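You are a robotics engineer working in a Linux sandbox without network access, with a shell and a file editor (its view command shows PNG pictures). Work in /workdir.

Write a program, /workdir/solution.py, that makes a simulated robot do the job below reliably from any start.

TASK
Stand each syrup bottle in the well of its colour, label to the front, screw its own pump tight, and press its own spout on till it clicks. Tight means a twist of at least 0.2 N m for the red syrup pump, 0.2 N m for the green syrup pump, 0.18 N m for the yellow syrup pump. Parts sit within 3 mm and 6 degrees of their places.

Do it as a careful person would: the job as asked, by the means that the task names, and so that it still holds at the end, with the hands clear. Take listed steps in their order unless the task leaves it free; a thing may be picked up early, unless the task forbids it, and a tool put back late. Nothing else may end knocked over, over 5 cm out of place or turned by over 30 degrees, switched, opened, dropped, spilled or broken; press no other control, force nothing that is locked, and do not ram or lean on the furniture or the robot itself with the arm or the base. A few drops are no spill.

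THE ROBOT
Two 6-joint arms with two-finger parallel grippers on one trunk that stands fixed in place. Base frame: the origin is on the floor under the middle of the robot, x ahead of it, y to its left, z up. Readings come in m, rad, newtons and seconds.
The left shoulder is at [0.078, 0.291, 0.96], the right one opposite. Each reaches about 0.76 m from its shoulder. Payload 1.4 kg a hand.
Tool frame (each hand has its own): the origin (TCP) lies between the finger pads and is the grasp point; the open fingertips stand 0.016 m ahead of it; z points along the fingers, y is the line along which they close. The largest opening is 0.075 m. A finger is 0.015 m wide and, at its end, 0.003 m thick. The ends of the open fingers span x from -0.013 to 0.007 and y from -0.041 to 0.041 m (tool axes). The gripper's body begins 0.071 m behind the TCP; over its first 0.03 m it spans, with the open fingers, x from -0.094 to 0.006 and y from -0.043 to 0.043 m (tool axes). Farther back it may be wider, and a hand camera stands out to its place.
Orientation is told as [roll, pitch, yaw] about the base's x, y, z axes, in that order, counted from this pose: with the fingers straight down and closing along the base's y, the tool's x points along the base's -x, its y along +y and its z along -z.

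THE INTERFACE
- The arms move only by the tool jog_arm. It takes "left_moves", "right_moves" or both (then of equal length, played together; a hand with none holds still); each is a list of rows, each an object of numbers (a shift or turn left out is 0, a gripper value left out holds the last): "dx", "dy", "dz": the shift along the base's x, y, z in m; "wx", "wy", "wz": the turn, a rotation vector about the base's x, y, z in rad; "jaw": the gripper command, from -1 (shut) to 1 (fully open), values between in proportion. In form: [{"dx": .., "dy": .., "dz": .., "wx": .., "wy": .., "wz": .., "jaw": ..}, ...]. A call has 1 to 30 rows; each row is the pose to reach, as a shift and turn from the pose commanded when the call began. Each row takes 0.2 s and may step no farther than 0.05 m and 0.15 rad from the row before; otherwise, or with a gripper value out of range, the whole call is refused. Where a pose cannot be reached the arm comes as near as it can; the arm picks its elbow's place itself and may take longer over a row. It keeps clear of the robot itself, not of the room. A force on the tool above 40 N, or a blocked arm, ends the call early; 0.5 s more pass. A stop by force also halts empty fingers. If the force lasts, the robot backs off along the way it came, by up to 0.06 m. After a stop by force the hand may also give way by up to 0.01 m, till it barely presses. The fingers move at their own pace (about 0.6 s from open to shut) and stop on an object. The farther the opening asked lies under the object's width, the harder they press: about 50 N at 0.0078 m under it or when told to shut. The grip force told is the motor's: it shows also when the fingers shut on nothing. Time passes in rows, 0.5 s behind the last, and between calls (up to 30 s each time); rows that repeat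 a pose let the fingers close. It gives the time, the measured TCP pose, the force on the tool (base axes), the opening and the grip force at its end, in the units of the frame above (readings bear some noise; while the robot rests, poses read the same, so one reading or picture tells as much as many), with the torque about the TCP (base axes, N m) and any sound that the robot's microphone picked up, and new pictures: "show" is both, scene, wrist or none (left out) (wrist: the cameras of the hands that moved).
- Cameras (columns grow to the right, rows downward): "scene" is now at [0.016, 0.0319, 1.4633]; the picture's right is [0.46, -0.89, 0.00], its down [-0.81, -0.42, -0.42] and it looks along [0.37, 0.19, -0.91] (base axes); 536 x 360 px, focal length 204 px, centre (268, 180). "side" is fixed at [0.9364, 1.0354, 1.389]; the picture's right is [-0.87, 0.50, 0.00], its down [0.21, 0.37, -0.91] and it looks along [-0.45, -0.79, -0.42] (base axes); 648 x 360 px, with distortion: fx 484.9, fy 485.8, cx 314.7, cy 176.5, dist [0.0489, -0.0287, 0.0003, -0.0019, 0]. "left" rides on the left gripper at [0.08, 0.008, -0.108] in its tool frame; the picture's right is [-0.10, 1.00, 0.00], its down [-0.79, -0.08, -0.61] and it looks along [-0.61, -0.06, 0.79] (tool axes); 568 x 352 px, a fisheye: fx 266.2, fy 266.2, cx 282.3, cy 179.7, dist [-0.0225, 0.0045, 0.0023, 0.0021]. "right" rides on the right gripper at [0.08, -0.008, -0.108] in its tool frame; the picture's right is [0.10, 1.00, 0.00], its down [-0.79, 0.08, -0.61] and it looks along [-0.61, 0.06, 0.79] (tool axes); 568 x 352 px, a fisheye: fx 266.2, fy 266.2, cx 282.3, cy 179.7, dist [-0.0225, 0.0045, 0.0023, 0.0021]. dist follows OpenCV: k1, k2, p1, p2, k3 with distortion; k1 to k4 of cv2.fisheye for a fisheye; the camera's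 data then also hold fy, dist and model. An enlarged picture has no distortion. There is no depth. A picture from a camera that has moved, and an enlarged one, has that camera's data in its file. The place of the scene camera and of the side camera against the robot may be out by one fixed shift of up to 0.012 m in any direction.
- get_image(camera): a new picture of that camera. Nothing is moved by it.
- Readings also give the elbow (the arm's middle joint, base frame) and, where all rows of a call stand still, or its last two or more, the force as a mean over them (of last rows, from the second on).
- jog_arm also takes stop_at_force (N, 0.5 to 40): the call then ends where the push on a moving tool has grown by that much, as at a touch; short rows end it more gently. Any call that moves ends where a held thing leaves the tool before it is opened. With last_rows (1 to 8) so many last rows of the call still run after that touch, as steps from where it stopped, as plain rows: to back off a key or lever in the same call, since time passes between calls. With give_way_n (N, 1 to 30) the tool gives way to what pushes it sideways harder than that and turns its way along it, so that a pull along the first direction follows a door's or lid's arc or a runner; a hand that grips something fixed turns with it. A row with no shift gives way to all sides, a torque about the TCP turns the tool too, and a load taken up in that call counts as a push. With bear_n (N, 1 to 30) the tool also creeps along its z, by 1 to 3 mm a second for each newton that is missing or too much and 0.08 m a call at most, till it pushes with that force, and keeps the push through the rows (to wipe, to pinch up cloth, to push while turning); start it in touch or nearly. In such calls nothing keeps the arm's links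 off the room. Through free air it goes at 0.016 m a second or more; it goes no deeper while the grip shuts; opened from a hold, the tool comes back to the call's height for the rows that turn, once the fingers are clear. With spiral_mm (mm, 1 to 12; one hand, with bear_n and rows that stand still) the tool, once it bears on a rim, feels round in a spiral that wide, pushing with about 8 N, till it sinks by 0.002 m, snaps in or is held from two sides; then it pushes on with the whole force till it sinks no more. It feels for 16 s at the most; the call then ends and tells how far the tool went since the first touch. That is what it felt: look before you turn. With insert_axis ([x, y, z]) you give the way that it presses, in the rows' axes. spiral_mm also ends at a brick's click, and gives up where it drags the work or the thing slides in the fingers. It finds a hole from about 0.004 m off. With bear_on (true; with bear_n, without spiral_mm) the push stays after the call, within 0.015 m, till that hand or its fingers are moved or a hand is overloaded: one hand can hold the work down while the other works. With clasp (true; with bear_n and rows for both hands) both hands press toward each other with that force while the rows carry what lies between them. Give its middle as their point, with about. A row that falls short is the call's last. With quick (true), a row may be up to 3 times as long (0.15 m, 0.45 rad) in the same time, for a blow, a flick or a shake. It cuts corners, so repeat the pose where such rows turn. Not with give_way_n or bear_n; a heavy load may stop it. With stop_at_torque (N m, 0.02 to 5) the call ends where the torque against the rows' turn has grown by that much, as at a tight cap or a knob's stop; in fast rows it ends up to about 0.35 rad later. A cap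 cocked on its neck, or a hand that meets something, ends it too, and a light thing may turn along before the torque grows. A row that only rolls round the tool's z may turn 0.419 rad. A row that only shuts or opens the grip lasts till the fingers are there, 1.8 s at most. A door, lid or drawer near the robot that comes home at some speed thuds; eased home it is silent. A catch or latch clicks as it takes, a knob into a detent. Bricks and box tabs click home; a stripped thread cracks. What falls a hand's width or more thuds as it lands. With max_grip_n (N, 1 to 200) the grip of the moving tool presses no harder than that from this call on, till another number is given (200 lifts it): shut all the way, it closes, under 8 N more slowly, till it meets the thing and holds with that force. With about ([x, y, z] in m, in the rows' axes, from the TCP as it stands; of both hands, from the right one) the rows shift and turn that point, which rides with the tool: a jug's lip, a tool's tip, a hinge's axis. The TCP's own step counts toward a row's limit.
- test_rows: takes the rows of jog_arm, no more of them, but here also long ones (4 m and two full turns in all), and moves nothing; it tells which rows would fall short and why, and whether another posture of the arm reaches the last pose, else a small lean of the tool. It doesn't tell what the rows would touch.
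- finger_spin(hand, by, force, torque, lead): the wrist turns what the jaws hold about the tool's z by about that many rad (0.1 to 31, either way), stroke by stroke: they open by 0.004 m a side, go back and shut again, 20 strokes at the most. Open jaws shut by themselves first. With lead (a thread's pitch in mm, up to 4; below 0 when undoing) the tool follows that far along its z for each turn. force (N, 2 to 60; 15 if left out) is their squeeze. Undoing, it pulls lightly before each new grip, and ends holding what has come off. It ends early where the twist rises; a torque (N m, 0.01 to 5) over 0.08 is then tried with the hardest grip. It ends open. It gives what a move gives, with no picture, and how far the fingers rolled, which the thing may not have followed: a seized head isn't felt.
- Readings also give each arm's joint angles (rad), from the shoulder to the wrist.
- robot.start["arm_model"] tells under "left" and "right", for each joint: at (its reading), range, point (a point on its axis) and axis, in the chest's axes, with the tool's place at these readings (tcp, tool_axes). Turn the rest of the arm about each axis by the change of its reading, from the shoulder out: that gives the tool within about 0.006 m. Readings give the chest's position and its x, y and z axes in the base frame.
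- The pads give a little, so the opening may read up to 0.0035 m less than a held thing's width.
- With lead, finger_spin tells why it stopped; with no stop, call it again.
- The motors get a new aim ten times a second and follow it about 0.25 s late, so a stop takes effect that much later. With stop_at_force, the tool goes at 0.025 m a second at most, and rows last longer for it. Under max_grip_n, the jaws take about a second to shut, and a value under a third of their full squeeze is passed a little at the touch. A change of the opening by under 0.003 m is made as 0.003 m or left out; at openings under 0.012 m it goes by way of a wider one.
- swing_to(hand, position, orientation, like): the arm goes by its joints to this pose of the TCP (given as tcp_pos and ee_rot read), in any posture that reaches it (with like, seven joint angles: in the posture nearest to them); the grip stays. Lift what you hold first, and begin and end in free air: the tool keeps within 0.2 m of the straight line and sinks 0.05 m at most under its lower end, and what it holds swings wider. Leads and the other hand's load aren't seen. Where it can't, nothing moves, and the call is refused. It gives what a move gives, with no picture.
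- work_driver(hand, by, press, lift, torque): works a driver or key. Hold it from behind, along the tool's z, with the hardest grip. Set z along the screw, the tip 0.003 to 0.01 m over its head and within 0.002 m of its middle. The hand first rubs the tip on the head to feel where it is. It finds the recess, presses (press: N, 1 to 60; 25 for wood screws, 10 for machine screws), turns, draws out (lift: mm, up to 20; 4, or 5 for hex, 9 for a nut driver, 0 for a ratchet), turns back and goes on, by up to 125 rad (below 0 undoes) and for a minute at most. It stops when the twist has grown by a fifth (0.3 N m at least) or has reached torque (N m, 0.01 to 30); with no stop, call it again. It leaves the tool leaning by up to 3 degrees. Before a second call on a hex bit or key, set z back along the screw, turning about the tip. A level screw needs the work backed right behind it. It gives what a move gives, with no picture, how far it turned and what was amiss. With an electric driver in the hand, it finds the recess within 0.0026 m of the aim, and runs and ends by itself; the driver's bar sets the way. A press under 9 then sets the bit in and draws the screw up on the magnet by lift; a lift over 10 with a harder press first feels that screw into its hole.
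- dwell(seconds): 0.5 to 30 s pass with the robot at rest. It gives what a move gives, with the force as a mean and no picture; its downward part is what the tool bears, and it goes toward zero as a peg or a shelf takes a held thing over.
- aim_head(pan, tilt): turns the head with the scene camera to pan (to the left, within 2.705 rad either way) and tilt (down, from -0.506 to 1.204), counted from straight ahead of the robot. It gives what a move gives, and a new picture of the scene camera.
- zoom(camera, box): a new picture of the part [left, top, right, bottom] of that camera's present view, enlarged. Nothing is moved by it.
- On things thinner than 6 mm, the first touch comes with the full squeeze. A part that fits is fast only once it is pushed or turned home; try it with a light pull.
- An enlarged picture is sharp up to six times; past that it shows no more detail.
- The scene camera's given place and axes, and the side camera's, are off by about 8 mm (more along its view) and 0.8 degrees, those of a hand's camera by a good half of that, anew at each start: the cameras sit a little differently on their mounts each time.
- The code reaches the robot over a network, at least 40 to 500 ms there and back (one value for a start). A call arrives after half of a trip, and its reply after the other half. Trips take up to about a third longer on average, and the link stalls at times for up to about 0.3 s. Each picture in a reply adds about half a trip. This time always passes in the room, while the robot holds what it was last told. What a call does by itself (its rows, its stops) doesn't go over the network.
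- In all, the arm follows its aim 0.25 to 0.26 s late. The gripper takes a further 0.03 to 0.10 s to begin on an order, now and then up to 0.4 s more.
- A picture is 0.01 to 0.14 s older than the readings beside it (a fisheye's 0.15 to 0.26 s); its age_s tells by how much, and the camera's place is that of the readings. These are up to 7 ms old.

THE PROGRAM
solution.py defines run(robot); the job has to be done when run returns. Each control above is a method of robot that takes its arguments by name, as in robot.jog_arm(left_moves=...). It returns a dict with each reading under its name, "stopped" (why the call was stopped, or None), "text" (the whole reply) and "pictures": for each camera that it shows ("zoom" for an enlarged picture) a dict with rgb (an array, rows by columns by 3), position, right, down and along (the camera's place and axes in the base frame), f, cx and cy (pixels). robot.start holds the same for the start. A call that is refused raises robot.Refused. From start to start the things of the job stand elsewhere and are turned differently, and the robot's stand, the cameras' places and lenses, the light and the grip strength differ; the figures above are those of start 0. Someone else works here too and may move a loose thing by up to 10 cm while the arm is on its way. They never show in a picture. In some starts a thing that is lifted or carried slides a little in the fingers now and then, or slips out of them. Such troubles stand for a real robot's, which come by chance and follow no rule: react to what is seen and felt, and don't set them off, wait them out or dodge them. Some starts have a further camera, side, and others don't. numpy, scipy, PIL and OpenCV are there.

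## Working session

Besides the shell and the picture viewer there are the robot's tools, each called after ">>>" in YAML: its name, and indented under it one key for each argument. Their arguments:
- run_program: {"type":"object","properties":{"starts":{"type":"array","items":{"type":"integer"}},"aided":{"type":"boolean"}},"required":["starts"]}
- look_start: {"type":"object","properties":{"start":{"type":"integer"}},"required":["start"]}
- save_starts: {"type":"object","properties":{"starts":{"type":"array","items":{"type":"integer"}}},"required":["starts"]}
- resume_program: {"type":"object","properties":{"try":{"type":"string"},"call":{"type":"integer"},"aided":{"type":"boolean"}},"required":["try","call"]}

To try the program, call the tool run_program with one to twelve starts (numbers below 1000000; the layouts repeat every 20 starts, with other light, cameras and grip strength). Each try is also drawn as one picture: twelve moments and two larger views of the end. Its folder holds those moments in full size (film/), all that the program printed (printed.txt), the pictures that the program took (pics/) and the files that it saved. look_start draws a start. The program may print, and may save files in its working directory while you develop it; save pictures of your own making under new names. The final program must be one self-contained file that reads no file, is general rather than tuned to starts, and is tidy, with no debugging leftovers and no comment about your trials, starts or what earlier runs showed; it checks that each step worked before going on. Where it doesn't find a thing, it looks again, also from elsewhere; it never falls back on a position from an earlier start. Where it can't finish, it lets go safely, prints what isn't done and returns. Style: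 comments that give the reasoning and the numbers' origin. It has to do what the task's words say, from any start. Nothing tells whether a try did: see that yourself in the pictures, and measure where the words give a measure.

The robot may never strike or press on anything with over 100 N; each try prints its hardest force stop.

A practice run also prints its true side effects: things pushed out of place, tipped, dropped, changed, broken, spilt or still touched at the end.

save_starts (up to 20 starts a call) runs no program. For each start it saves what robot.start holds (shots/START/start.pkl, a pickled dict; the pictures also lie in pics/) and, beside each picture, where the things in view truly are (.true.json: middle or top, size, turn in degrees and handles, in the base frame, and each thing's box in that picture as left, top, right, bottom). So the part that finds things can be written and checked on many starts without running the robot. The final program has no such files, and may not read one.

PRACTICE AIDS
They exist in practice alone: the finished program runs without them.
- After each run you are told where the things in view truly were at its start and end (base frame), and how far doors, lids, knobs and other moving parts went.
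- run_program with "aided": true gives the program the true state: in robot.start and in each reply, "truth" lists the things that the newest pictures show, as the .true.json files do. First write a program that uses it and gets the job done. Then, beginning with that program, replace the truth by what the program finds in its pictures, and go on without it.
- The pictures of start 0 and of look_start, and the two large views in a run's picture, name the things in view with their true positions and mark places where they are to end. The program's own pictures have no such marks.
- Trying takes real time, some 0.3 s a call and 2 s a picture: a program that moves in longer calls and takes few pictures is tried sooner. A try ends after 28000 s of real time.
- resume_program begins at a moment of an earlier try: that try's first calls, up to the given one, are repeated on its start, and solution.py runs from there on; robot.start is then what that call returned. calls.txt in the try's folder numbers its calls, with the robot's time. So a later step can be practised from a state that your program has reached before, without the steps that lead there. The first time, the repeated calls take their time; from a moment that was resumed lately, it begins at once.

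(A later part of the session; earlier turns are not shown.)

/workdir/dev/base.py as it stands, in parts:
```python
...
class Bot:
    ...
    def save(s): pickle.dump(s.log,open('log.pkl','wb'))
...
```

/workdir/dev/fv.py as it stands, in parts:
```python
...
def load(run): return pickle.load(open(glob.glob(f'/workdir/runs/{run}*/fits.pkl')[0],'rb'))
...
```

```bash
cd /workdir; ls runs; ls shots/0 shots/0/pics runs/008_*; ls runs/008_*/pics | head -30; cat shots/0/pics/000_scene.true.json | head -60; for f in x1 x2 x3 x5 x6 x7 x8 x11 x12 x13; do echo "== $f"; cat dev/$f.py; done
```

```text
002_start1
003_start7
004_start7
005_start7
006_start7
007_start2
007_start5
007_start7
007_start8
008_start100
008_start1008
008_start14
008_start22
008_start38
008_start51
009_start14
010_start0
011_start0
012_start0
013_start0
014_start0
015_start0
016_start0
017_start0
018_start0
019_start0
020_start0
021_start0
022_start0
023_start0
024_start0
025_start0
026_start0
027_start0
028_start0
029_start0
030_start0
031_start0
runs/008_start100:
calls.txt
film
film.png
log.pkl
pics
printed.txt
solution.py

runs/008_start1008:
calls.txt
film
film.png
log.pkl
pics
printed.txt
solution.py

runs/008_start14:
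calls.txt
film
film.png
log.pkl
pics
printed.txt
solution.py

runs/008_start22:
calls.txt
film
film.png
log.pkl
pics
printed.txt
solution.py

runs/008_start38:
calls.txt
film
film.png
log.pkl
pics
printed.txt
solution.py

runs/008_start51:
calls.txt
film
film.png
log.pkl
pics
printed.txt
solution.py

shots/0:
pics
start.pkl

shots/0/pics:
000_left.json
000_left.png
000_left.true.json
000_right.json
000_right.png
000_right.true.json
000_scene.json
000_scene.png
000_scene.true.json
000_side.json
000_side.png
000_side.true.json
runs/008_start100/pics:
000_left.json
000_left.png
000_right.json
000_right.png
000_scene.json
000_scene.png
000_side.json
000_side.png
004_scene.json
004_scene.png
005_zoom.json
005_zoom.png
006_zoom.json
006_zoom.png
007_zoom.json
007_zoom.png
008_zoom.json
008_zoom.png
010_zoom.json
010_zoom.png

runs/008_start1008/pics:
000_left.json
000_left.png
000_right.json
000_right.png
000_scene.json
000_scene.png
000_side.json
{"time_s": 0.0, "things": [{"name": "syrup stand", "centre": [0.437, 0.131, 0.749], "size": [0.25, 0.084, 0.037], "yaw": -140.0, "tilt": 0, "foot_top_z": [0.73, 0.767], "box": [277, 129, 314, 188]}, {"name": "red syrup bottle", "centre": [0.436, 0.424, 0.794], "size": [0.048, 0.048, 0.12], "yaw": -83.0, "tilt": 0, "foot_top_z": [0.734, 0.854], "box": [220, 109, 238, 136]}, {"name": "green syrup bottle", "centre": [0.531, 0.356, 0.794], "size": [0.048, 0.048, 0.12], "yaw": -83.0, "tilt": 0, "foot_top_z": [0.734, 0.854], "box": [247, 99, 262, 124]}, {"name": "yellow syrup bottle", "centre": [0.363, 0.334, 0.794], "size": [0.048, 0.048, 0.12], "yaw": -83.0, "tilt": 0, "foot_top_z": [0.734, 0.854], "box": [230, 131, 247, 158]}, {"name": "red syrup pump", "centre": [0.532, -0.193, 0.807], "size": [0.034, 0.034, 0.139], "yaw": -90.0, "tilt":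 0, "foot_top_z": [0.738, 0.877], "box": [378, 151, 401, 171]}, {"name": "red pump spout", "centre": [0.36, -0.108, 0.745], "size": [0.028, 0.057, 0.022], "yaw": -90.0, "tilt": 0, "foot_top_z": [0.734, 0.755], "box": [341, 190, 351, 205]}, {"name": "green syrup pump", "centre": [0.362, -0.192, 0.807], "size": [0.034, 0.034, 0.139], "yaw": -90.0, "tilt": 0, "foot_top_z": [0.738, 0.877], "box": [374, 193, 388, 205]}, {"name": "green pump spout", "centre": [0.473, -0.108, 0.745], "size": [0.028, 0.057, 0.022], "yaw": 173.0, "tilt": 0, "foot_top_z": [0.734, 0.755], "box": [347, 169, 362, 179]}, {"name": "yellow syrup pump", "centre": [0.447, -0.192, 0.807], "size": [0.034, 0.034, 0.139], "yaw": -90.0, "tilt": 0, "foot_top_z": [0.738, 0.877], "box": [372, 172, 395, 189]}, {"name": "yellow pump spout", "centre": [0.53, -0.109, 0.745], "size": [0.028, 0.057, 0.022], "yaw": -90.0, "tilt": 0, "foot_top_z": [0.734, 0.755], "box": [356, 155, 364, 168]}, {"name": "syrup bottle tray", "centre": [0.442, 0.384, 0.735], "size": [0.19, 0.27, 0.011], "yaw": -83.0, "tilt": 0, "foot_top_z": [0.73, 0.741], "box": [206, 105, 260, 165]}, {"name": "syrup pump tray", "centre": [0.448, -0.15, 0.781], "size": [0.19, 0.27, 0.103], "yaw": -90.0, "tilt": 0, "foot_top_z": [0.73, 0.833], "box": [327, 149, 401, 226]}]}== x1
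def experiment(robot):
    H=Hands(robot); 
    for arm in H.arms:
        H.calibrate(arm); H.park(arm)
    robot.aim_head(pan=0.2,tilt=1.0)
    th=true_things(); H.things=list(th.values()); stand=th['stand']
    for c in ('yellow','green'):
        b=th['bottle',c]
        leg=first_leg(H.arms,b,[Rest(stand.pose@well(c),stand)],[],H.columns(b)); arm=leg.arm
        H.take(arm,b,leg.grip)
        H.line_up(arm,leg.rest,WELL_DEPTH)
        log('off',(inverse(leg.rest.pose)@arm.pose@arm.hold)[:3,3]*1e3,turn_vector(inverse(leg.rest.pose)@arm.pose@arm.hold)/DEG)
        for h in (25,10,-5):
            r=arm.move([raised(leg.rest.pose,h*MM)@inverse(arm.hold)],4*MM,stop_at_force=10)
            log('off',(inverse(leg.rest.pose)@arm.pose@arm.hold)[:3,3]*1e3,turn_vector(inverse(leg.rest.pose)@arm.pose@arm.hold)/DEG)
            if r['stopped']: log(r['text']); break
        H.let_go(arm,stand); b.pose=leg.rest.pose
        H.look(arm,b,first=True); tell(c+' syrup bottle'); log((inverse(leg.rest.pose)@b.pose)[:3,3]*1e3)
    c='yellow'; p=th['pump',c]; b=th['bottle',c]
    leg=first_leg(H.arms,p,[Rest(b.pose@upright(0.112*UP,y*DEG),b) for y in range(0,360,15)],[],H.columns(p)); arm=leg.arm
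    H.take(arm,p,leg.grip)
    H.line_up(arm,leg.rest,0.103)
    for h in (60,35,15,8,4,0,-4,-8,-12):
        r=arm.move([raised(leg.rest.pose,h*MM)@inverse(arm.hold)],8*MM if h>10 else 2*MM,stop_at_force=8)
        if h in (35,15): H.look(arm,b)
        log('off',(inverse(leg.rest.pose)@arm.pose@arm.hold)[:3,3]*1e3,turn_vector(inverse(leg.rest.pose)@arm.pose@arm.hold)/DEG)
        if r['stopped']: break
    H.let_go(arm,b)
    H.look(arm,p,first=True); tell('yellow syrup'); log((inverse(b.pose)@p.pose)[:3,3]*1e3)
== x2
def experiment(robot):
    H=Hands(robot); arm=H.arms[0]
    P=frame([0.46,0.15,0.95],hand_axes(-20*DEG,25*DEG))
    global log
    out=log; log=lambda *a:None
    arm.move([P]); cmd=np.zeros(6); t0=robot.t
    def rd(): return '%.1f'%(robot.t-t0)+str((offset(P,arm.reading)-cmd)[:3]*1e3).replace(' ',',')
    def watch(tag):
        s=tag+' '+rd()
        for k in range(4): arm.note(robot.dwell(seconds=0.5)); s+=' '+'%.1f'%(robot.t-t0)+str(np.round((offset(P,arm.reading)-cmd)[:3]*1e3,1))
        out(s,np.round((offset(P,arm.reading)-cmd)[3:]/DEG,1))
    watch('arrive')
    for d,n in [((2,0,0),1),((2,0,0),1),((-2,0,0),1),((-2,0,0),1),((0,2,0),1),((0,-2,0),1),((0,0,-3),1),((0,0,-3),1),((0,0,-10),1),((0,0,-10),5),((0,0,-30),3),((0,0,-30),15),((0,0,30),3),((20,0,0),2),((-20,0,0),10),((0,20,0),2),((0,-20,0),10),((1,0,0),1),((1,0,0),1),((0,1,0),1),((0,1,0),1),((0,0,0),3),((0,0,0),3)]:
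        d=np.r_[d,0,0,0]*MM; t0=robot.t; arm.jog([d*(k+1)/n for k in range(n)]); cmd+=d; watch(f'{d[:3]*1e3} n{n}')
== x3
def experiment(robot):
    H=Hands(robot); 
    for arm in H.arms:
        H.calibrate(arm); H.park(arm)
    robot.aim_head(pan=0.2,tilt=1.0)
    th=true_things(); H.things=list(th.values()); stand=th['stand']
    def rel(): return inverse(leg.rest.pose)@arm.pose@arm.hold
    def off(tag=''): log('off',tag,rel()[:3,3]*1e3,turn_vector(rel())/DEG)
    def at(h,x=0,y=0): return leg.rest.pose@frame(np.array([x,y,h])*MM)@inverse(arm.hold)
    for c in ('yellow','green','red'):
        b=th['bottle',c]
        leg=first_leg(H.arms,b,[Rest(stand.pose@well(c),stand)],[],H.columns(b)); arm=leg.arm
        H.take(arm,b,leg.grip)
        H.into_well(arm,leg.rest); b.seat=stand
        H.look(arm,stand); off('end')
        H.let_go(arm,stand); b.pose=leg.rest.pose
        H.look(arm,b,first=True); tell(c+' syrup bottle'); log((inverse(leg.rest.pose)@b.pose)[:3,3]*1e3)
    c='yellow'; b=th['bottle',c]; p=th['pump',c]
    leg=first_leg(H.arms,p,[Rest(b.pose@upright(0.112*UP,y*DEG),b) for y in range(0,360,15)],[],H.columns(p)); arm=leg.arm
    H.take(arm,p,leg.grip)
    H.line_up(arm,b,[raised(leg.rest.pose,h) for h in (0.128,0.115,0.108)]); p.seat=b
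    for h in (60,35,15,8,4,0,-4,-8,-12):
        r=arm.move([at(h)],8*MM if h>10 else 2*MM,stop_at_force=8,touching=h<10)
        if h in (35,15): H.look(arm,b)
        off(h)
        if r: break
    H.let_go(arm,b)
    H.look(arm,p,first=True); tell('yellow syrup'); log((inverse(b.pose)@p.pose)[:3,3]*1e3)
    pickle.dump(([(a.camera,a.mount,a.error) for a in H.arms],[(t.kind,t.colour,t.pose) for t in H.things]),open('state.pkl','wb'))
== x5
def experiment(robot):
    log(list(robot.start.keys()))
    try: open('/workdir/shots/0/start.pkl','rb'); log('readable')
    except Exception as e: log(e)
    arm=Arm.__new__(Arm); arm.robot=robot; arm.side='right'; arm.error=np.zeros(6); arm.lag=np.zeros(6); arm.note(robot.start); arm.command=arm.reading
    arm.grip(0,max_grip_n=45)
    C=arm.command; pad=carry(C,PAD); a0=azimuth_of(arm.reading)
    def hand(z): return frame(pad)@upright((0,0,0),-z*DEG)@frame(-pad)@C
    for z in list(range(2,30,2))+list(range(30,75,5)):
        r=arm.jog([hand(z-1),hand(z)]+[hand(z)]*3)
        robot.get_image(camera='right')
        t=TRUTH
        log('z',z,'lag %.1f'%(z-(a0-azimuth_of(arm.reading))/DEG),arm.torque,r.get('right_mean force'),[t[n]['yaw'] for n in ('yellow syrup pump','yellow syrup bottle','syrup stand') if n in t],t['yellow syrup pump']['centre'],r['stopped'],[k for k in r if not k.startswith(('left','right','chest','head','time','text','pict','truth','stopped'))])
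    log(r['text'])
== x6
def experiment(robot):
    H=resumed(robot,0); arm=H.arms[1]
    arm.move([backed(arm.pose,0.09)])
    for arm in H.arms[::-1]:
        if arm.side=='right': H.calibrate(arm)
        H.park(arm)
    robot.aim_head(pan=0.2,tilt=1.0)
    th=true_things(); H.things=list(th.values()); stand=th['stand']; c='yellow'
    th['rack'].pose=upright([0.447,-0.192,0.833],0)
    b=th['bottle',c]; p=th['pump',c]; s=th['spout',c]; b.seat=stand; p.seat=b; b.pose=stand.pose@well(c); p.pose=raised(b.pose,0.105)
    def rel(): return inverse(leg.rest.pose)@arm.pose@arm.hold
    def off(tag=''): log('off',tag,rel()[:3,3]*1e3,turn_vector(rel())/DEG,arm.force,arm.torque)
    def at(h,x=0,y=0): return leg.rest.pose@frame(np.array([x,y,h])*MM)@inverse(arm.hold)
    leg=first_leg(H.arms,s,[Rest(raised(p.pose,34.5*MM),p)],[],H.columns(s)); arm=leg.arm; log(arm.side,leg.grip)
    H.take(arm,s,leg.grip)
    H.line_up(arm,p,[raised(leg.rest.pose,h*MM) for h in (35,22,15)])
    log((inverse(b.pose)@p.pose)[:3,3]*1e3)
    leg=leg._replace(rest=Rest(upright(p.pose[:3,3]+34.5*MM*UP,yaw_of(stand.pose)),p))
    arm.move([at(12)],1*MM); H.look(arm,p); off(12)
    for h in (9,6,4,2,0,-2,-4,-6,-8,-10,-12):
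        r=arm.move([at(h)],1*MM,touching=True)
        off(h); log(sounds(robot))
        H.look(arm,p); off('seen')
        if r or arm.force[2]>30: break
    arm.move([at(0)],2*MM,touching=True)
    H.let_go(arm,p)
    H.look(arm,s,first=True); tell('yellow'); log((inverse(p.pose)@s.pose)[:3,3]*1e3)
== x7
def jac(arm,q):
    J=arm.joints; T=np.eye(4); cols=[]
    for p,a,d in zip(J.points,J.axes,q):
        cols.append((carry(T,p),T[:3,:3]@a)); T=T@frame(p)@frame((0,0,0),turn(a*d))@frame(-p)
    T=T@J.tool
    return T,np.array([np.r_[np.cross(a,T[:3,3]-p),a] for p,a in cols]).T
def experiment(robot):
    H=Hands(robot); arm=H.arms[0]
    global log
    out=log; log=lambda *a:None
    P=frame([0.46,0.15,0.95],hand_axes(-30*DEG,25*DEG))
    arm.move([P]); arm.move([P])
    qs=lambda r:np.delete(np.array(r['left_joint angles']),2)
    q0=np.delete(np.array(robot.start['arm_model']['left']['at']),2)
    q=qs(robot.last)-q0; T,J=jac(arm,q); out(offset(T,arm.reading)); Ji=np.linalg.inv(J); C=arm.command; R0=arm.reading; rec=[]
    for j in range(6):
        step=(0.1,0.1,0.1,0.2,0.2,0.3)[j]*DEG; row=[]
        for k in list(range(1,9))+list(range(7,-9,-1))+list(range(-7,1)):
            dq=np.eye(6)[j]*k*step
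            c=nudged(C,offset(T,jac(arm,q+dq)[0]))
            r=arm.jog([c]*3); e=(Ji@offset(R0,arm.reading)-dq)/DEG; rec.append((dq,qs(r),arm.reading,e)); row.append(e)
        out('joint',j,'step',step/DEG); out(np.array(row).T.round(2))
    pickle.dump(rec,open('rec.pkl','wb'))
== x8
SHOTS=[]
def multi(H,thing,stand,tag,top):
    for arm in H.arms:
        for o in H.arms:
            if o is not arm: H.park(o)
        mid=np.arctan2(*(thing.pose[:2,3]-arm.base[:2])[::-1]); n=0
        for az,tilt,back in ((-60,35,50),(-30,55,50),(-30,15,40),(10,30,25),(40,55,40),(70,30,50)):
            g=backed(frame(thing.pose[:3,3]+top*UP,hand_axes(mid+az*DEG,tilt*DEG)),back*MM)
            if arm.room(g[None])[0]<8*DEG or gaps(H.columns(),g[None],hand_balls(0.075)).min()<0.012: continue
            try: H.travel(arm,g,opening=0.075)
            except Setback as e: log(e); continue
            v=arm.view(np.vstack([carry(t.pose,t.points) for t in (thing,stand)]),25*MM); v.hide(finger_shape(arm.opening),inverse(arm.camera))
            f=H.fit(v,arm.pose@arm.camera,stand,freedom(2.5*DEG,4*DEG,11*MM,8*MM),12000)
            if f.score<0.5: continue
            arm.locate(stand.pose@inverse(f.pose)@inverse(arm.camera))
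            w=arm.view(carry(thing.pose,thing.points),22*MM); w.hide(finger_shape(arm.opening),inverse(arm.camera))
            SHOTS.append((tag,arm.side,f.pose,[(x.picture_,np.packbits(x.open)) for x in (v,w)]))
    pickle.dump(SHOTS,open('shots.pkl','wb'))
def experiment(robot):
    H=resumed(robot,0); arm=H.arms[1]
    arm.move([backed(arm.pose,0.09)])
    for arm in H.arms[::-1]:
        H.calibrate(arm); H.park(arm)
    robot.aim_head(pan=0.2,tilt=1.0)
    th=true_things(); H.things=list(th.values()); stand=th['stand']; c='yellow'
    th['rack'].pose=upright([0.447,-0.192,0.833],0)
    b=th['bottle',c]; p=th['pump',c]; s=th['spout',c]; b.seat=stand; p.seat=b; b.pose=stand.pose@well(c); p.pose=raised(b.pose,0.105)
    tell('')
    multi(H,p,stand,'pump',0.03)
    for arm in H.arms: H.park(arm)
== x11
def experiment(robot):
    H=Hands(robot); arm=H.arms[1]; rec=[]
    for n,(x,y,az,tilt) in enumerate(((0.46,-0.37,-10,30),(0.36,-0.37,40,35),(0.40,-0.37,-60,15))):
        P=frame([x,y,0.80],hand_axes(az*DEG,tilt*DEG))
        arm.move([raised(P,0.05),P],opening=0); arm.move([P])
        while arm.force[2]<5: arm.jog([raised(arm.command,-2*MM)]*2)
        C=arm.command
        for d in ((0,0,4),(0,0,0),(0,0,-2),(0,0,-4),(-4,0,-6),(-8,0,-7),(-4,8,-6),(-4,-8,-6),(2,0,-4),(0,0,0),(0,0,8)):
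            c=frame(np.array(d)*MM)@C
            r=arm.jog(between([arm.command,c],3*MM,0.1)+[c]*3)
            if r['stopped']: break
            J=arm.joints.jacobian(arm.reading); q=arm.joints.solve(np.array([arm.reading,arm.command]))[0]
            rec.append((q[0]-q[1],J.T@np.r_[arm.force,arm.torque],J,arm.force,n))
        arm.move([raised(P,0.05)])
    pickle.dump(rec,open('rec.pkl','wb'))
    dq=np.array([r[0] for r in rec]); tau=np.array([r[1] for r in rec]); g=np.eye(3)[[r[4] for r in rec]]
    for j in range(6):
        A=np.c_[dq[:,j],g]; x=np.linalg.lstsq(A,tau[:,j],rcond=None)[0]
        print(j,x,'resid %.2f'%np.std(tau[:,j]-A@x),'range %.2f'%np.ptp(tau[:,j]))
    print(np.array([r[3] for r in rec])[:,2])
== x12
SHOTS=[]
def multi(H,thing,stand,tag,top):
    for arm in H.arms:
        for o in H.arms:
            if o is not arm: H.park(o)
        mid=np.arctan2(*(thing.pose[:2,3]-arm.base[:2])[::-1]); n=0
        for az,tilt,back in ((-60,35,50),(-30,55,50),(-30,15,40),(10,30,25),(40,55,40),(70,30,50)):
            g=backed(frame(thing.pose[:3,3]+top*UP,hand_axes(mid+az*DEG,tilt*DEG)),back*MM)
            if arm.room(g[None])[0]<8*DEG or gaps(H.columns(),g[None],hand_balls(0.075)).min()<0.012: continue
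            try: H.travel(arm,g,opening=0.075)
            except Setback as e: log(e); continue
            v=arm.view(np.vstack([carry(t.pose,t.points) for t in (thing,stand)]),25*MM); v.hide(finger_shape(arm.opening),inverse(arm.camera))
            f=H.fit(v,arm.pose@arm.camera,[stand]+thing.supports()[:-1],freedom(2.5*DEG,4*DEG,11*MM,8*MM),12000)
            if f.score<0.5: continue
            arm.locate(stand.pose@inverse(f.pose)@inverse(arm.camera))
            w=arm.view(carry(thing.pose,thing.points),22*MM); w.hide(finger_shape(arm.opening),inverse(arm.camera))
            SHOTS.append((tag,arm.side,f.pose,[(x.picture_,np.packbits(x.open)) for x in (v,w)]))
    pickle.dump(SHOTS,open('shots.pkl','wb'))
def experiment(robot):
    H=resumed(robot,0); arm=H.arms[1]
    arm.jog([raised(arm.command,0.002)]*2,0.045); arm.grip(0.045); arm.move([backed(arm.pose,0.09)])
    for arm in H.arms[::-1]:
        H.calibrate(arm); H.park(arm)
    robot.aim_head(pan=0.2,tilt=1.0)
    th=true_things(); H.things=list(th.values()); stand=th['stand']; c='yellow'
    th['rack'].pose=upright([0.447,-0.192,0.833],0)
    b=th['bottle',c]; p=th['pump',c]; s=th['spout',c]; b.seat=stand; p.seat=b; s.seat=p; b.pose=stand.pose@well(c); p.pose=raised(b.pose,0.105)
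    tell('yellow'); log(yaw_of(inverse(stand.pose)@s.pose)/DEG)
    multi(H,s,stand,'spout',0.015)
    for arm in H.arms: H.park(arm)
== x13
def experiment(robot):
    H=Hands(robot); S=[]
    for arm in H.arms:
        H.calibrate(arm); H.park(arm)
    robot.aim_head(pan=0.2,tilt=1.0)
    th=true_things(); H.things=list(th.values()); rack=th['rack']; arm=H.arms[1]
    for c,az,tilt,back in (('green',30,30,90),('yellow',-20,40,90),('yellow',60,25,100),('red',10,45,80),('green',80,45,120)):
        g=backed(frame(th['pump',c].pose[:3,3])@grip_on('pump',az*DEG,tilt*DEG),back*MM)
        if arm.room(g[None])[0]<3*DEG: continue
        H.travel(arm,g,opening=0.075)
        group=[rack]+[th['pump',k] for k in COLOURS]
        v=H.picture(arm,group,35*MM)
        f=H.fit(v,arm.pose@arm.camera,group,freedom(2.5*DEG,4*DEG,11*MM,8*MM),12000)
        S.append(('rack',arm.side,f.pose,[(v.picture_,np.packbits(v.open))]))
    pickle.dump(S,open('shots.pkl','wb'))
```

View /workdir/start0/pics/000_side.png

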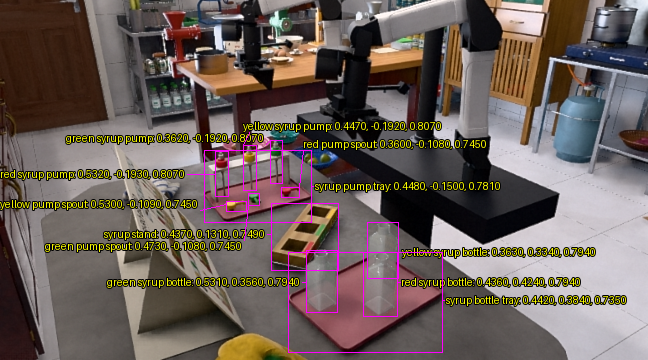

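```bash
cd /workdir; cat tmp/summ.txt | head -60; cat runs/008_start100/calls.txt | cut -c1-200; cat dev/kin.py | head -20; python3 - <<'P'
import sys
sys.path.insert(0,'dev')
from PIL import Image
import glob
fs=sorted(glob.glob('runs/008_start100/pics/00[4-9]*.png'))+['runs/008_start100/pics/010_zoom.png']
ims=[Image.open(f).convert('RGB') for f in fs]
print([i.size for i in ims])
W=Image.new('RGB',(536*3,360*2))
for k,i in enumerate(ims): W.paste(i,(k%3*536,k//3*360))
W.resize((1340,600)).save('tmp/a.png')
P
```

```text
== start 0 cams ['scene', 'right', 'left', 'side'] head [0.475, 1.14] chest [-0.0, 0.0002, 0.96] L [0.2933, 0.1601, 0.9779] R [0.264, -0.4597, 0.9773] scene f 204.0 (360, 536, 3) 266.2 (352, 568, 3)
   green pump spout       [0.473, -0.108, 0.745] [0.028, 0.057, 0.022] 173.0 0 [0.734, 0.755] 
   green syrup bottle     [0.531, 0.356, 0.794] [0.048, 0.048, 0.12] -83.0 0 [0.734, 0.854] 
   green syrup pump       [0.362, -0.192, 0.807] [0.034, 0.034, 0.139] -90.0 0 [0.738, 0.877] 
   red pump spout         [0.36, -0.108, 0.745] [0.028, 0.057, 0.022] -90.0 0 [0.734, 0.755] 
   red syrup bottle       [0.436, 0.424, 0.794] [0.048, 0.048, 0.12] -83.0 0 [0.734, 0.854] 
   red syrup pump         [0.532, -0.193, 0.807] [0.034, 0.034, 0.139] -90.0 0 [0.738, 0.877] 
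   syrup bottle tray      [0.442, 0.384, 0.735] [0.19, 0.27, 0.011] -83.0 0 [0.73, 0.741] 
   syrup pump tray        [0.448, -0.15, 0.781] [0.19, 0.27, 0.103] -90.0 0 [0.73, 0.833] 
   syrup stand            [0.437, 0.131, 0.749] [0.25, 0.084, 0.037] -140.0 0 [0.73, 0.767] 
   yellow pump spout      [0.53, -0.109, 0.745] [0.028, 0.057, 0.022] -90.0 0 [0.734, 0.755] 
   yellow syrup bottle    [0.363, 0.334, 0.794] [0.048, 0.048, 0.12] -83.0 0 [0.734, 0.854] 
   yellow syrup pump      [0.447, -0.192, 0.807] [0.034, 0.034, 0.139] -90.0 0 [0.738, 0.877] 
== start 1 cams ['scene', 'right', 'left', 'side'] head [0.36, 1.031] chest [0.0001, -0.0, 0.96] L [0.2996, 0.147, 0.9781] R [0.2718, -0.4437, 0.9986] scene f 266.5 (360, 536, 3) 266.2 (352, 568, 3)
   green pump spout       [0.427, -0.053, 0.745] [0.028, 0.057, 0.022] -87.0 0 [0.734, 0.755] 
   green syrup bottle     [0.532, 0.387, 0.794] [0.048, 0.048, 0.12] -77.0 0 [0.734, 0.854] 
   green syrup pump       [0.349, -0.141, 0.807] [0.034, 0.034, 0.139] -87.0 0 [0.738, 0.877] 
   red pump spout         [0.342, -0.058, 0.745] [0.028, 0.057, 0.022] -87.0 0 [0.734, 0.755] 
   red syrup bottle       [0.431, 0.446, 0.794] [0.048, 0.048, 0.12] -77.0 0 [0.734, 0.854] 
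   red syrup pump         [0.518, -0.133, 0.807] [0.034, 0.034, 0.139] -87.0 0 [0.738, 0.877] 
   syrup bottle tray      [0.44, 0.407, 0.735] [0.19, 0.27, 0.011] -77.0 0 [0.73, 0.741] 
   syrup pump tray        [0.431, -0.095, 0.781] [0.19, 0.27, 0.103] -87.0 0 [0.73, 0.833] 
   syrup stand            [0.419, 0.119, 0.749] [0.25, 0.084, 0.037] 162.0 0 [0.73, 0.767] 
   yellow pump spout      [0.512, -0.049, 0.745] [0.028, 0.057, 0.022] -87.0 0 [0.734, 0.755] 
   yellow syrup bottle    [0.366, 0.349, 0.794] [0.048, 0.048, 0.12] -77.0 0 [0.734, 0.854] 
   yellow syrup pump      [0.433, -0.137, 0.807] [0.034, 0.034, 0.139] -87.0 0 [0.738, 0.877] 
== start 2 cams ['scene', 'right', 'left', 'side'] head [0.278, 0.963] chest [-0.0, -0.0, 0.9601] L [0.2747, 0.4402, 0.9987] R [0.2457, -0.4794, 0.9771] scene f 252.9 (360, 536, 3) 266.2 (352, 568, 3)
   green pump spout       [0.474, -0.145, 0.745] [0.028, 0.057, 0.022] -86.0 0 [0.734, 0.755] 
   green syrup bottle     [0.547, 0.274, 0.794] [0.048, 0.048, 0.12] -101.0 0 [0.734, 0.854] 
   green syrup pump       [0.398, -0.236, 0.807] [0.034, 0.034, 0.139] -86.0 0 [0.738, 0.877] 
   red pump spout         [0.389, -0.152, 0.745] [0.028, 0.057, 0.022] -86.0 0 [0.734, 0.755] 
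   red syrup bottle       [0.478, 0.369, 0.794] [0.048, 0.048, 0.12] -101.0 0 [0.734, 0.854] 
   red syrup pump         [0.568, -0.222, 0.807] [0.034, 0.034, 0.139] -86.0 0 [0.738, 0.877] 
   syrup bottle tray      [0.471, 0.329, 0.735] [0.19, 0.27, 0.011] -101.0 0 [0.73, 0.741] 
   syrup pump tray        [0.48, -0.187, 0.781] [0.19, 0.27, 0.103] -86.0 0 [0.73, 0.833] 
   syrup stand            [0.493, 0.066, 0.749] [0.25, 0.084, 0.037] -119.0 0 [0.73, 0.767] 
   yellow pump spout      [0.559, -0.139, 0.745] [0.028, 0.057, 0.022] -86.0 0 [0.734, 0.755] 
   yellow syrup bottle    [0.38, 0.306, 0.794] [0.048, 0.048, 0.12] -101.0 0 [0.734, 0.854] 
   yellow syrup pump      [0.483, -0.229, 0.807] [0.034, 0.034, 0.139] -86.0 0 [0.738, 0.877] 
== start 3 cams ['scene', 'right', 'left', 'side'] head [-0.04, 0.993] chest [-0.0, 0.0001, 0.96] L [0.2626, 0.0746, 1.0169] R [0.2307, -0.492, 1.014] scene f 212.7 (360, 536, 3) 266.2 (352, 568, 3)
   green pump spout       [0.515, -0.196, 0.745] [0.028, 0.057, 0.022] -77.0 0 [0.734, 0.755] 
   green syrup bottle     [0.582, 0.244, 0.794] [0.048, 0.048, 0.12] -87.0 0 [0.734, 0.854] 
   green syrup pump       [0.417, -0.257, 0.807] [0.034, 0.034, 0.139] -94.0 0 [0.738, 0.877] 
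   red pump spout         [0.42, -0.173, 0.745] [0.028, 0.057, 0.022] -94.0 0 [0.734, 0.755] 
   red syrup bottle       [0.493, 0.319, 0.794] [0.048, 0.048, 0.12] -87.0 0 [0.734, 0.854] 
   red syrup pump         [0.587, -0.269, 0.807] [0.034, 0.034, 0.139] -94.0 0 [0.738, 0.877] 
   syrup bottle tray      [0.495, 0.279, 0.735] [0.19, 0.27, 0.011] -87.0 0 [0.73, 0.741] 
   syrup stand            [0.48, 0.014, 0.749] [0.25, 0.084, 0.037] -139.0 0 [0.73, 0.767] 
   yellow pump spout      [0.59, -0.185, 0.745] [0.028, 0.057, 0.022] -94.0 0 [0.734, 0.755] 
   yellow syrup bottle    [0.412, 0.235, 0.794] [0.048, 0.048, 0.12] -87.0 0 [0.734, 0.854] 
   yellow syrup pump      [0.502, -0.263, 0.807] [0.034, 0.034, 0.139] -94.0 0 [0.738, 0.877] 
== start 4 cams ['scene', 'right', 'left', 'side'] head [0.031, 0.956] chest [-0.0, -0.0, 0.9599] L [0.3175, 0.1015, 0.9784] R [0.2589, -0.4616, 0.9991] scene f 209.2 (360, 536, 3) 266.2 (352, 568, 3)
   green pump spout       [0.482, -0.093, 0.745] [0.028, 0.057, 0.022] -90.0 0 [0.734, 0.755] 
   green syrup bottle     [0.558, 0.32, 0.794] [0.048, 0.048, 0.12] -86.0 0 [0.734, 0.854] 
   green syrup pump       [0.4, -0.177, 0.807] [0.034, 0.034, 0.139] -90.0 0 [0.738, 0.877] 
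   red pump spout         [0.397, -0.093, 0.745] [0.028, 0.057, 0.022] -90.0 0 [0.734, 0.755] 
   red syrup bottle       [0.468, 0.394, 0.794] [0.048, 0.048, 0.12] -86.0 0 [0.734, 0.854] 
   red syrup pump         [0.57, -0.177, 0.807] [0.034, 0.034, 0.139] -90.0 0 [0.738, 0.877] 
   syrup bottle tray      [0.47, 0.354, 0.735] [0.19, 0.27, 0.011] -86.0 0 [0.73, 0.741] 
   syrup pump tray        [0.485, -0.135, 0.781] [0.19, 0.27, 0.103] -90.0 0 [0.73, 0.833] 
1 3.5 s jog_arm
2 5.8 s jog_arm
3 7.3 s aim_head
4 7.9 s zoom
5 8.5 s zoom
6 9.2 s zoom
7 9.8 s zoom
8 12.3 s jog_arm
9 12.7 s zoom
import numpy as np, pickle, json, glob
from scipy.spatial.transform import Rotation as Rot
R0=np.diag([-1.,1.,-1.])
def rv(v): return Rot.from_rotvec(v).as_matrix()
def hand_rot(az,tilt):
    return rv([0,0,az])@rv([0,-tilt,0])@R0
class Kin:
    def __init__(s,model,chest=(0,0,0.96)):
        k=[0,1,3,4,5,6]
        s.q0=np.array(model['at'])[k]; s.rng=np.array(model['range'])[k]
        s.pt=np.array(model['point'])[k]+chest; s.ax=np.array(model['axis'])[k]; s.ax/=np.linalg.norm(s.ax,axis=1)[:,None]
        s.p0=np.array(model['tcp'])+chest; u,_,v=np.linalg.svd(np.array(model['tool_axes']).T); s.R0=u@v
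    def fk(s,q,jac=False):
        R=np.eye(3);t=np.zeros(3);A=[];P=[]
        for i in range(6):
            A.append(R@s.ax[i]);P.append(R@s.pt[i]+t)
            Ri=rv(s.ax[i]*(q[i]-s.q0[i])); t=t+R@(s.pt[i]-Ri@s.pt[i]); R=R@Ri
        p=R@s.p0+t; Rt=R@s.R0
        if not jac: return p,Rt
        A=np.array(A);P=np.array(P)
[(536, 360), (536, 360), (536, 360), (536, 360), (536, 360), (568, 568)]
```

View /workdir/tmp/a.png

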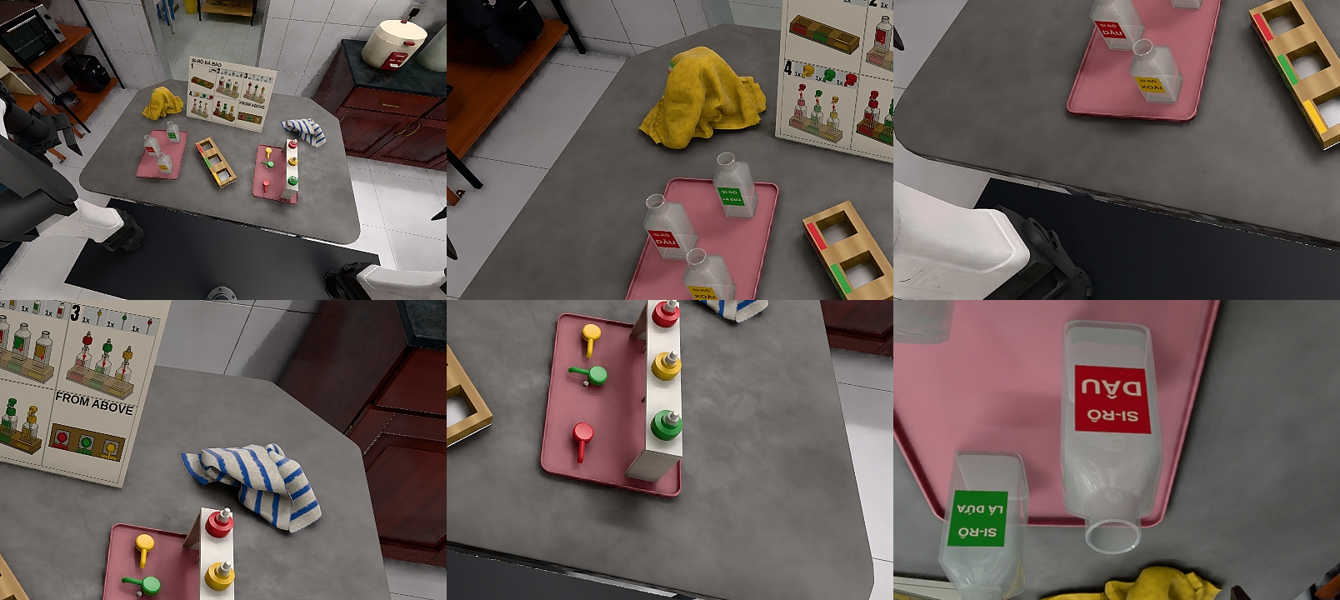

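```bash
cd /workdir; grep -l "^stroke" runs/*/log.txt; grep -l "^z " runs/*/log.txt; for f in $(grep -l "^stroke" runs/*/log.txt); do grep -E "^stroke|^\[" $f | cut -c1-210 | tail -52; done; for f in $(grep -l "^z " runs/*/log.txt); do grep -E "^z " $f | cut -c1-170 | head -24; done; python3 -c "
import pickle;s=pickle.load(open('shots/0/start.pkl','rb'));print(s['arm_model']['left']['range'])"
```

```text
runs/018_start0/log.txt
runs/019_start0/log.txt
[ 1.09 -0.18 -0.08]
[ -1.82   3.59 112.18]
stroke 0 0.25 az 0.6 [ 1.27 -2.13  0.6 ] [ 0.9  2.7 -0.8] [ 0.02 -0.01  0.08] None []
stroke 0 0.25 az -34.3 [ 0.38 -4.74 -0.99] [ 1.8  0.4 -0.2] [-0.02 -0.01  0.06] None []
[ -3.06   2.89 112.37]
stroke 1 0.25 az 1.4 [ 1.29 -1.44 -1.37] [0.2 1.2 6.8] [-0.27  0.02  0.08] None []
stroke 1 0.25 az -33.8 [ 1.78 -4.55 -1.12] [-2.  -2.7  4.2] [-0.22  0.06  0.06] None []
[ -3.06   2.89 112.37]
stroke 2 0.25 az 1.2 [ 2.27 -0.01  0.51] [ 0.3 -1.5  2.1] [-0.01  0.07  0.06] None []
stroke 2 0.25 az -33.6 [ 3.72 -2.89  0.09] [-1.  -2.5  3.1] [-0.07  0.15  0.05] None []
[ -3.06   2.89 112.37]
stroke 3 0.25 az 1.4 [ 0.81 -0.43  0.51] [ 1.5 -0.8  3.5] [-0.03  0.03  0.06] None []
stroke 3 0.25 az -33.7 [ 1.61 -3.2   0.43] [ 0.4 -1.9  2.4] [-0.08  0.05  0.06] None []
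[ -3.06   2.89 112.37]
stroke 4 0.25 az 1.2 [5.55 1.94 2.68] [ 1.6  2.5 -0.3] [-0.03  0.06  0.05] None []
stroke 4 0.25 az -33.6 [ 5.58 -1.03 -0.74] [-1.5 -2.3 -0.9] [-0.06  0.09  0.04] None []
[ -3.06   2.89 112.37]
stroke 5 0.25 az 1.1 [ 0.73 -0.98 -1.02] [1.5 0.2 7.3] [-0.14  0.07  0.1 ] None []
stroke 5 0.25 az -33.2 [ 1.81 -3.47 -1.1 ] [-1.4 -3.   4.9] [-0.16  0.16  0.07] None []
[ -3.06   2.89 112.37]
stroke 6 0.25 az 1.3 [ 1.25 -0.71  0.5 ] [1.5 1.1 5.8] [-0.1   0.16  0.01] None []
stroke 6 0.25 az -33.8 [ 2.03 -3.01  0.75] [-2.2 -3.3  1.7] [-0.05  0.11  0.07] None []
[ -3.06   2.89 112.37]
stroke 7 0.25 az 1.0 [4.78 0.46 2.37] [ 1.1  0.9 -1.1] [-0.05  0.05  0.04] None []
stroke 7 0.25 az -33.7 [ 4.73 -2.17 -0.59] [-2.6 -3.4 -0.6] [-0.07  0.11  0.05] None []
[ -3.06   2.89 112.37]
stroke 8 0.25 az 1.3 [ 1.65 -1.11 -0.41] [1.3 0.3 7.9] [-0.18  0.2   0.04] None []
stroke 8 0.25 az -33.8 [ 2.43 -4.   -0.59] [-2.4 -3.6  1.4] [-0.12  0.07  0.03] None []
[ -3.06   2.89 112.37]
stroke 9 0.25 az 1.2 [5.87 0.48 2.68] [ 2.3  2.  -2.2] [-0.07  0.03  0.06] None []
stroke 9 0.25 az -33.7 [ 5.86 -1.88 -0.51] [-2.5 -2.5 -0.9] [-0.08  0.09  0.03] None []
[ -3.06   2.89 112.37]
stroke 10 0.25 az 1.1 [ 1.24 -0.77  0.18] [ 0.8 -0.9  4.7] [-0.13  0.07  0.06] None []
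stroke 10 0.25 az -33.9 [ 2.21 -3.83 -0.17] [-1.1 -2.3  1.6] [-0.08  0.1   0.03] None []
[ -3.06   2.89 112.37]
stroke 11 0.25 az 1.1 [ 2.59 -0.45 -0.09] [2.3 0.3 6. ] [-0.18  0.13  0.06] None []
stroke 11 0.25 az -33.7 [ 3.1  -3.45  0.14] [-2.1 -3.   1.9] [-0.08  0.07  0.04] None []
[ -3.06   2.89 112.37]
stroke 12 0.25 az 1.3 [ 2.35 -0.2   0.24] [1.8 0.2 6. ] [-0.1   0.12  0.06] None []
stroke 12 0.25 az -33.7 [ 3.21 -3.08 -0.08] [-0.1 -0.1  2.9] [-0.12  0.13  0.05] None []
[ -3.06   2.89 112.37]
stroke 13 0.25 az 1.0 [ 0.95 -0.68  0.27] [1.4 1.5 7.8] [-0.16  0.18  0.06] None []
stroke 13 0.25 az -33.8 [ 2.1  -3.03 -0.04] [-0.7 -2.7  2.6] [-0.04  0.11  0.03] None []
[ -3.06   2.89 112.37]
stroke 14 0.25 az 1.1 [ 2.21 -0.2   0.15] [2.6 1.  5.7] [-0.09  0.15  0.  ] None []
stroke 14 0.25 az -33.7 [ 2.9  -3.13  0.43] [-0.4 -2.   1.8] [-0.04  0.09  0.05] None []
[ -3.06   2.89 112.37]
stroke 15 0.25 az 1.3 [ 3.35 -0.46  0.85] [0.  0.3 1.8] [-0.04  0.11  0.04] None []
stroke 15 0.25 az -25.2 [ 4.17 -2.83  0.76] [1.2 1.2 3.5] [ 0.02  0.14 -0.08] stopped in row 7 (right hand): the torque grew by the amount asked; the commanded pose is  []
[ -3.06   2.89 112.37]
z 2 lag 1.1 [-0.05  0.02  0.07] [2.38, 1.36, 3.18] [-32.0, -142.0, -140.0] [0.371, 0.076, 0.818] None []
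z 4 lag 2.3 [-0.04  0.07  0.3 ] [0.35, -0.58, 0.99] [-32.0, -143.0, -140.0] [0.371, 0.076, 0.819] None []
z 6 lag 3.6 [-0.1   0.13  0.53] [1.02, -0.55, 1.04] [-33.0, -143.0, -140.0] [0.371, 0.076, 0.819] None []
z 8 lag 4.9 [-0.01  0.19  0.83] [2.11, 0.22, 3.25] [-33.0, -144.0, -140.0] [0.371, 0.076, 0.819] None []
z 10 lag 6.1 [0.02 0.25 0.98] [3.0, 0.32, 3.2] [-33.0, -144.0, -140.0] [0.371, 0.076, 0.818] None []
z 12 lag 6.1 [0.03 0.06 0.91] [0.9, -0.72, 0.2] [-35.0, -145.0, -141.0] [0.369, 0.079, 0.819] None []
z 14 lag 6.3 [0.03 0.09 0.98] [1.7, 0.09, 1.3] [-35.0, -145.0, -141.0] [0.369, 0.079, 0.818] None []
z 16 lag 5.8 [0.02 0.05 0.89] [1.9, 1.02, 1.47] [-35.0, -145.0, -141.0] [0.369, 0.079, 0.818] None []
z 18 lag 5.6 [0.04 0.01 0.88] [0.97, -0.32, 0.17] [-35.0, -145.0, -142.0] [0.369, 0.079, 0.818] None []
z 20 lag 5.8 [-0.02 -0.01  0.89] [2.1, 0.99, 2.34] [-35.0, -145.0, -142.0] [0.369, 0.079, 0.818] None []
z 22 lag 6.5 [-0.02  0.08  0.99] [2.59, 0.69, 3.05] [-35.0, -145.0, -142.0] [0.369, 0.079, 0.818] None []
z 24 lag 7.0 [0.02 0.05 1.08] [2.42, 0.96, 2.95] [-36.0, -146.0, -142.0] [0.369, 0.079, 0.818] None []
z 26 lag 6.9 [-0.08 -0.13  1.01] [1.17, 2.37, 1.9] [-37.0, -148.0, -144.0] [0.367, 0.083, 0.818] None []
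z 28 lag 7.2 [-0.07 -0.08  1.06] [1.37, 2.35, 1.65] [-38.0, -149.0, -145.0] [0.367, 0.084, 0.818] None []
z 30 lag 6.0 [-0.11 -0.1   0.89] [-0.48, 2.48, -0.07] [-41.0, -152.0, -148.0] [0.365, 0.087, 0.819] None []
z 35 lag 6.2 [-0.2  -0.05  0.86] [1.74, 3.81, 0.23] [-46.0, -156.0, -153.0] [0.367, 0.087, 0.819] None []
z 40 lag 4.7 [-0.18 -0.02  0.72] [2.96, 3.82, 0.16] [-52.0, -163.0, -159.0] [0.37, 0.087, 0.819] None []
z 45 lag 5.0 [-0.16 -0.02  0.69] [2.04, 2.62, 0.22] [-57.0, -167.0, -164.0] [0.372, 0.087, 0.819] None []
z 50 lag 4.9 [-0.15 -0.03  0.73] [2.94, 2.1, 0.02] [-62.0, -173.0, -169.0] [0.374, 0.086, 0.819] None []
z 55 lag 4.5 [-0.15 -0.03  0.69] [1.61, 0.45, -0.18] [-68.0, -178.0, -175.0] [0.375, 0.086, 0.819] None []
z 60 lag 4.5 [-0.12 -0.04  0.72] [3.31, 2.05, 0.09] [-73.0, 177.0, 180.0] [0.377, 0.085, 0.819] None []
z 65 lag 4.7 [-0.21 -0.04  0.76] [3.35, 2.06, -0.19] [-77.0, 172.0, 175.0] [0.376, 0.087, 0.82] None []
z 70 lag 4.5 [-0.15 -0.06  0.67] [2.3, 0.34, -0.23] [-83.0, 167.0, 170.0] [0.378, 0.085, 0.82] None []
[[-2.58309, 3.01942], [-1.53589, 2.05949], [0.0, 0.0], [0.03491, 3.05433], [-1.53589, 1.53589], [0.03491, 3.10669], [-2.05949, 2.05949]]
```

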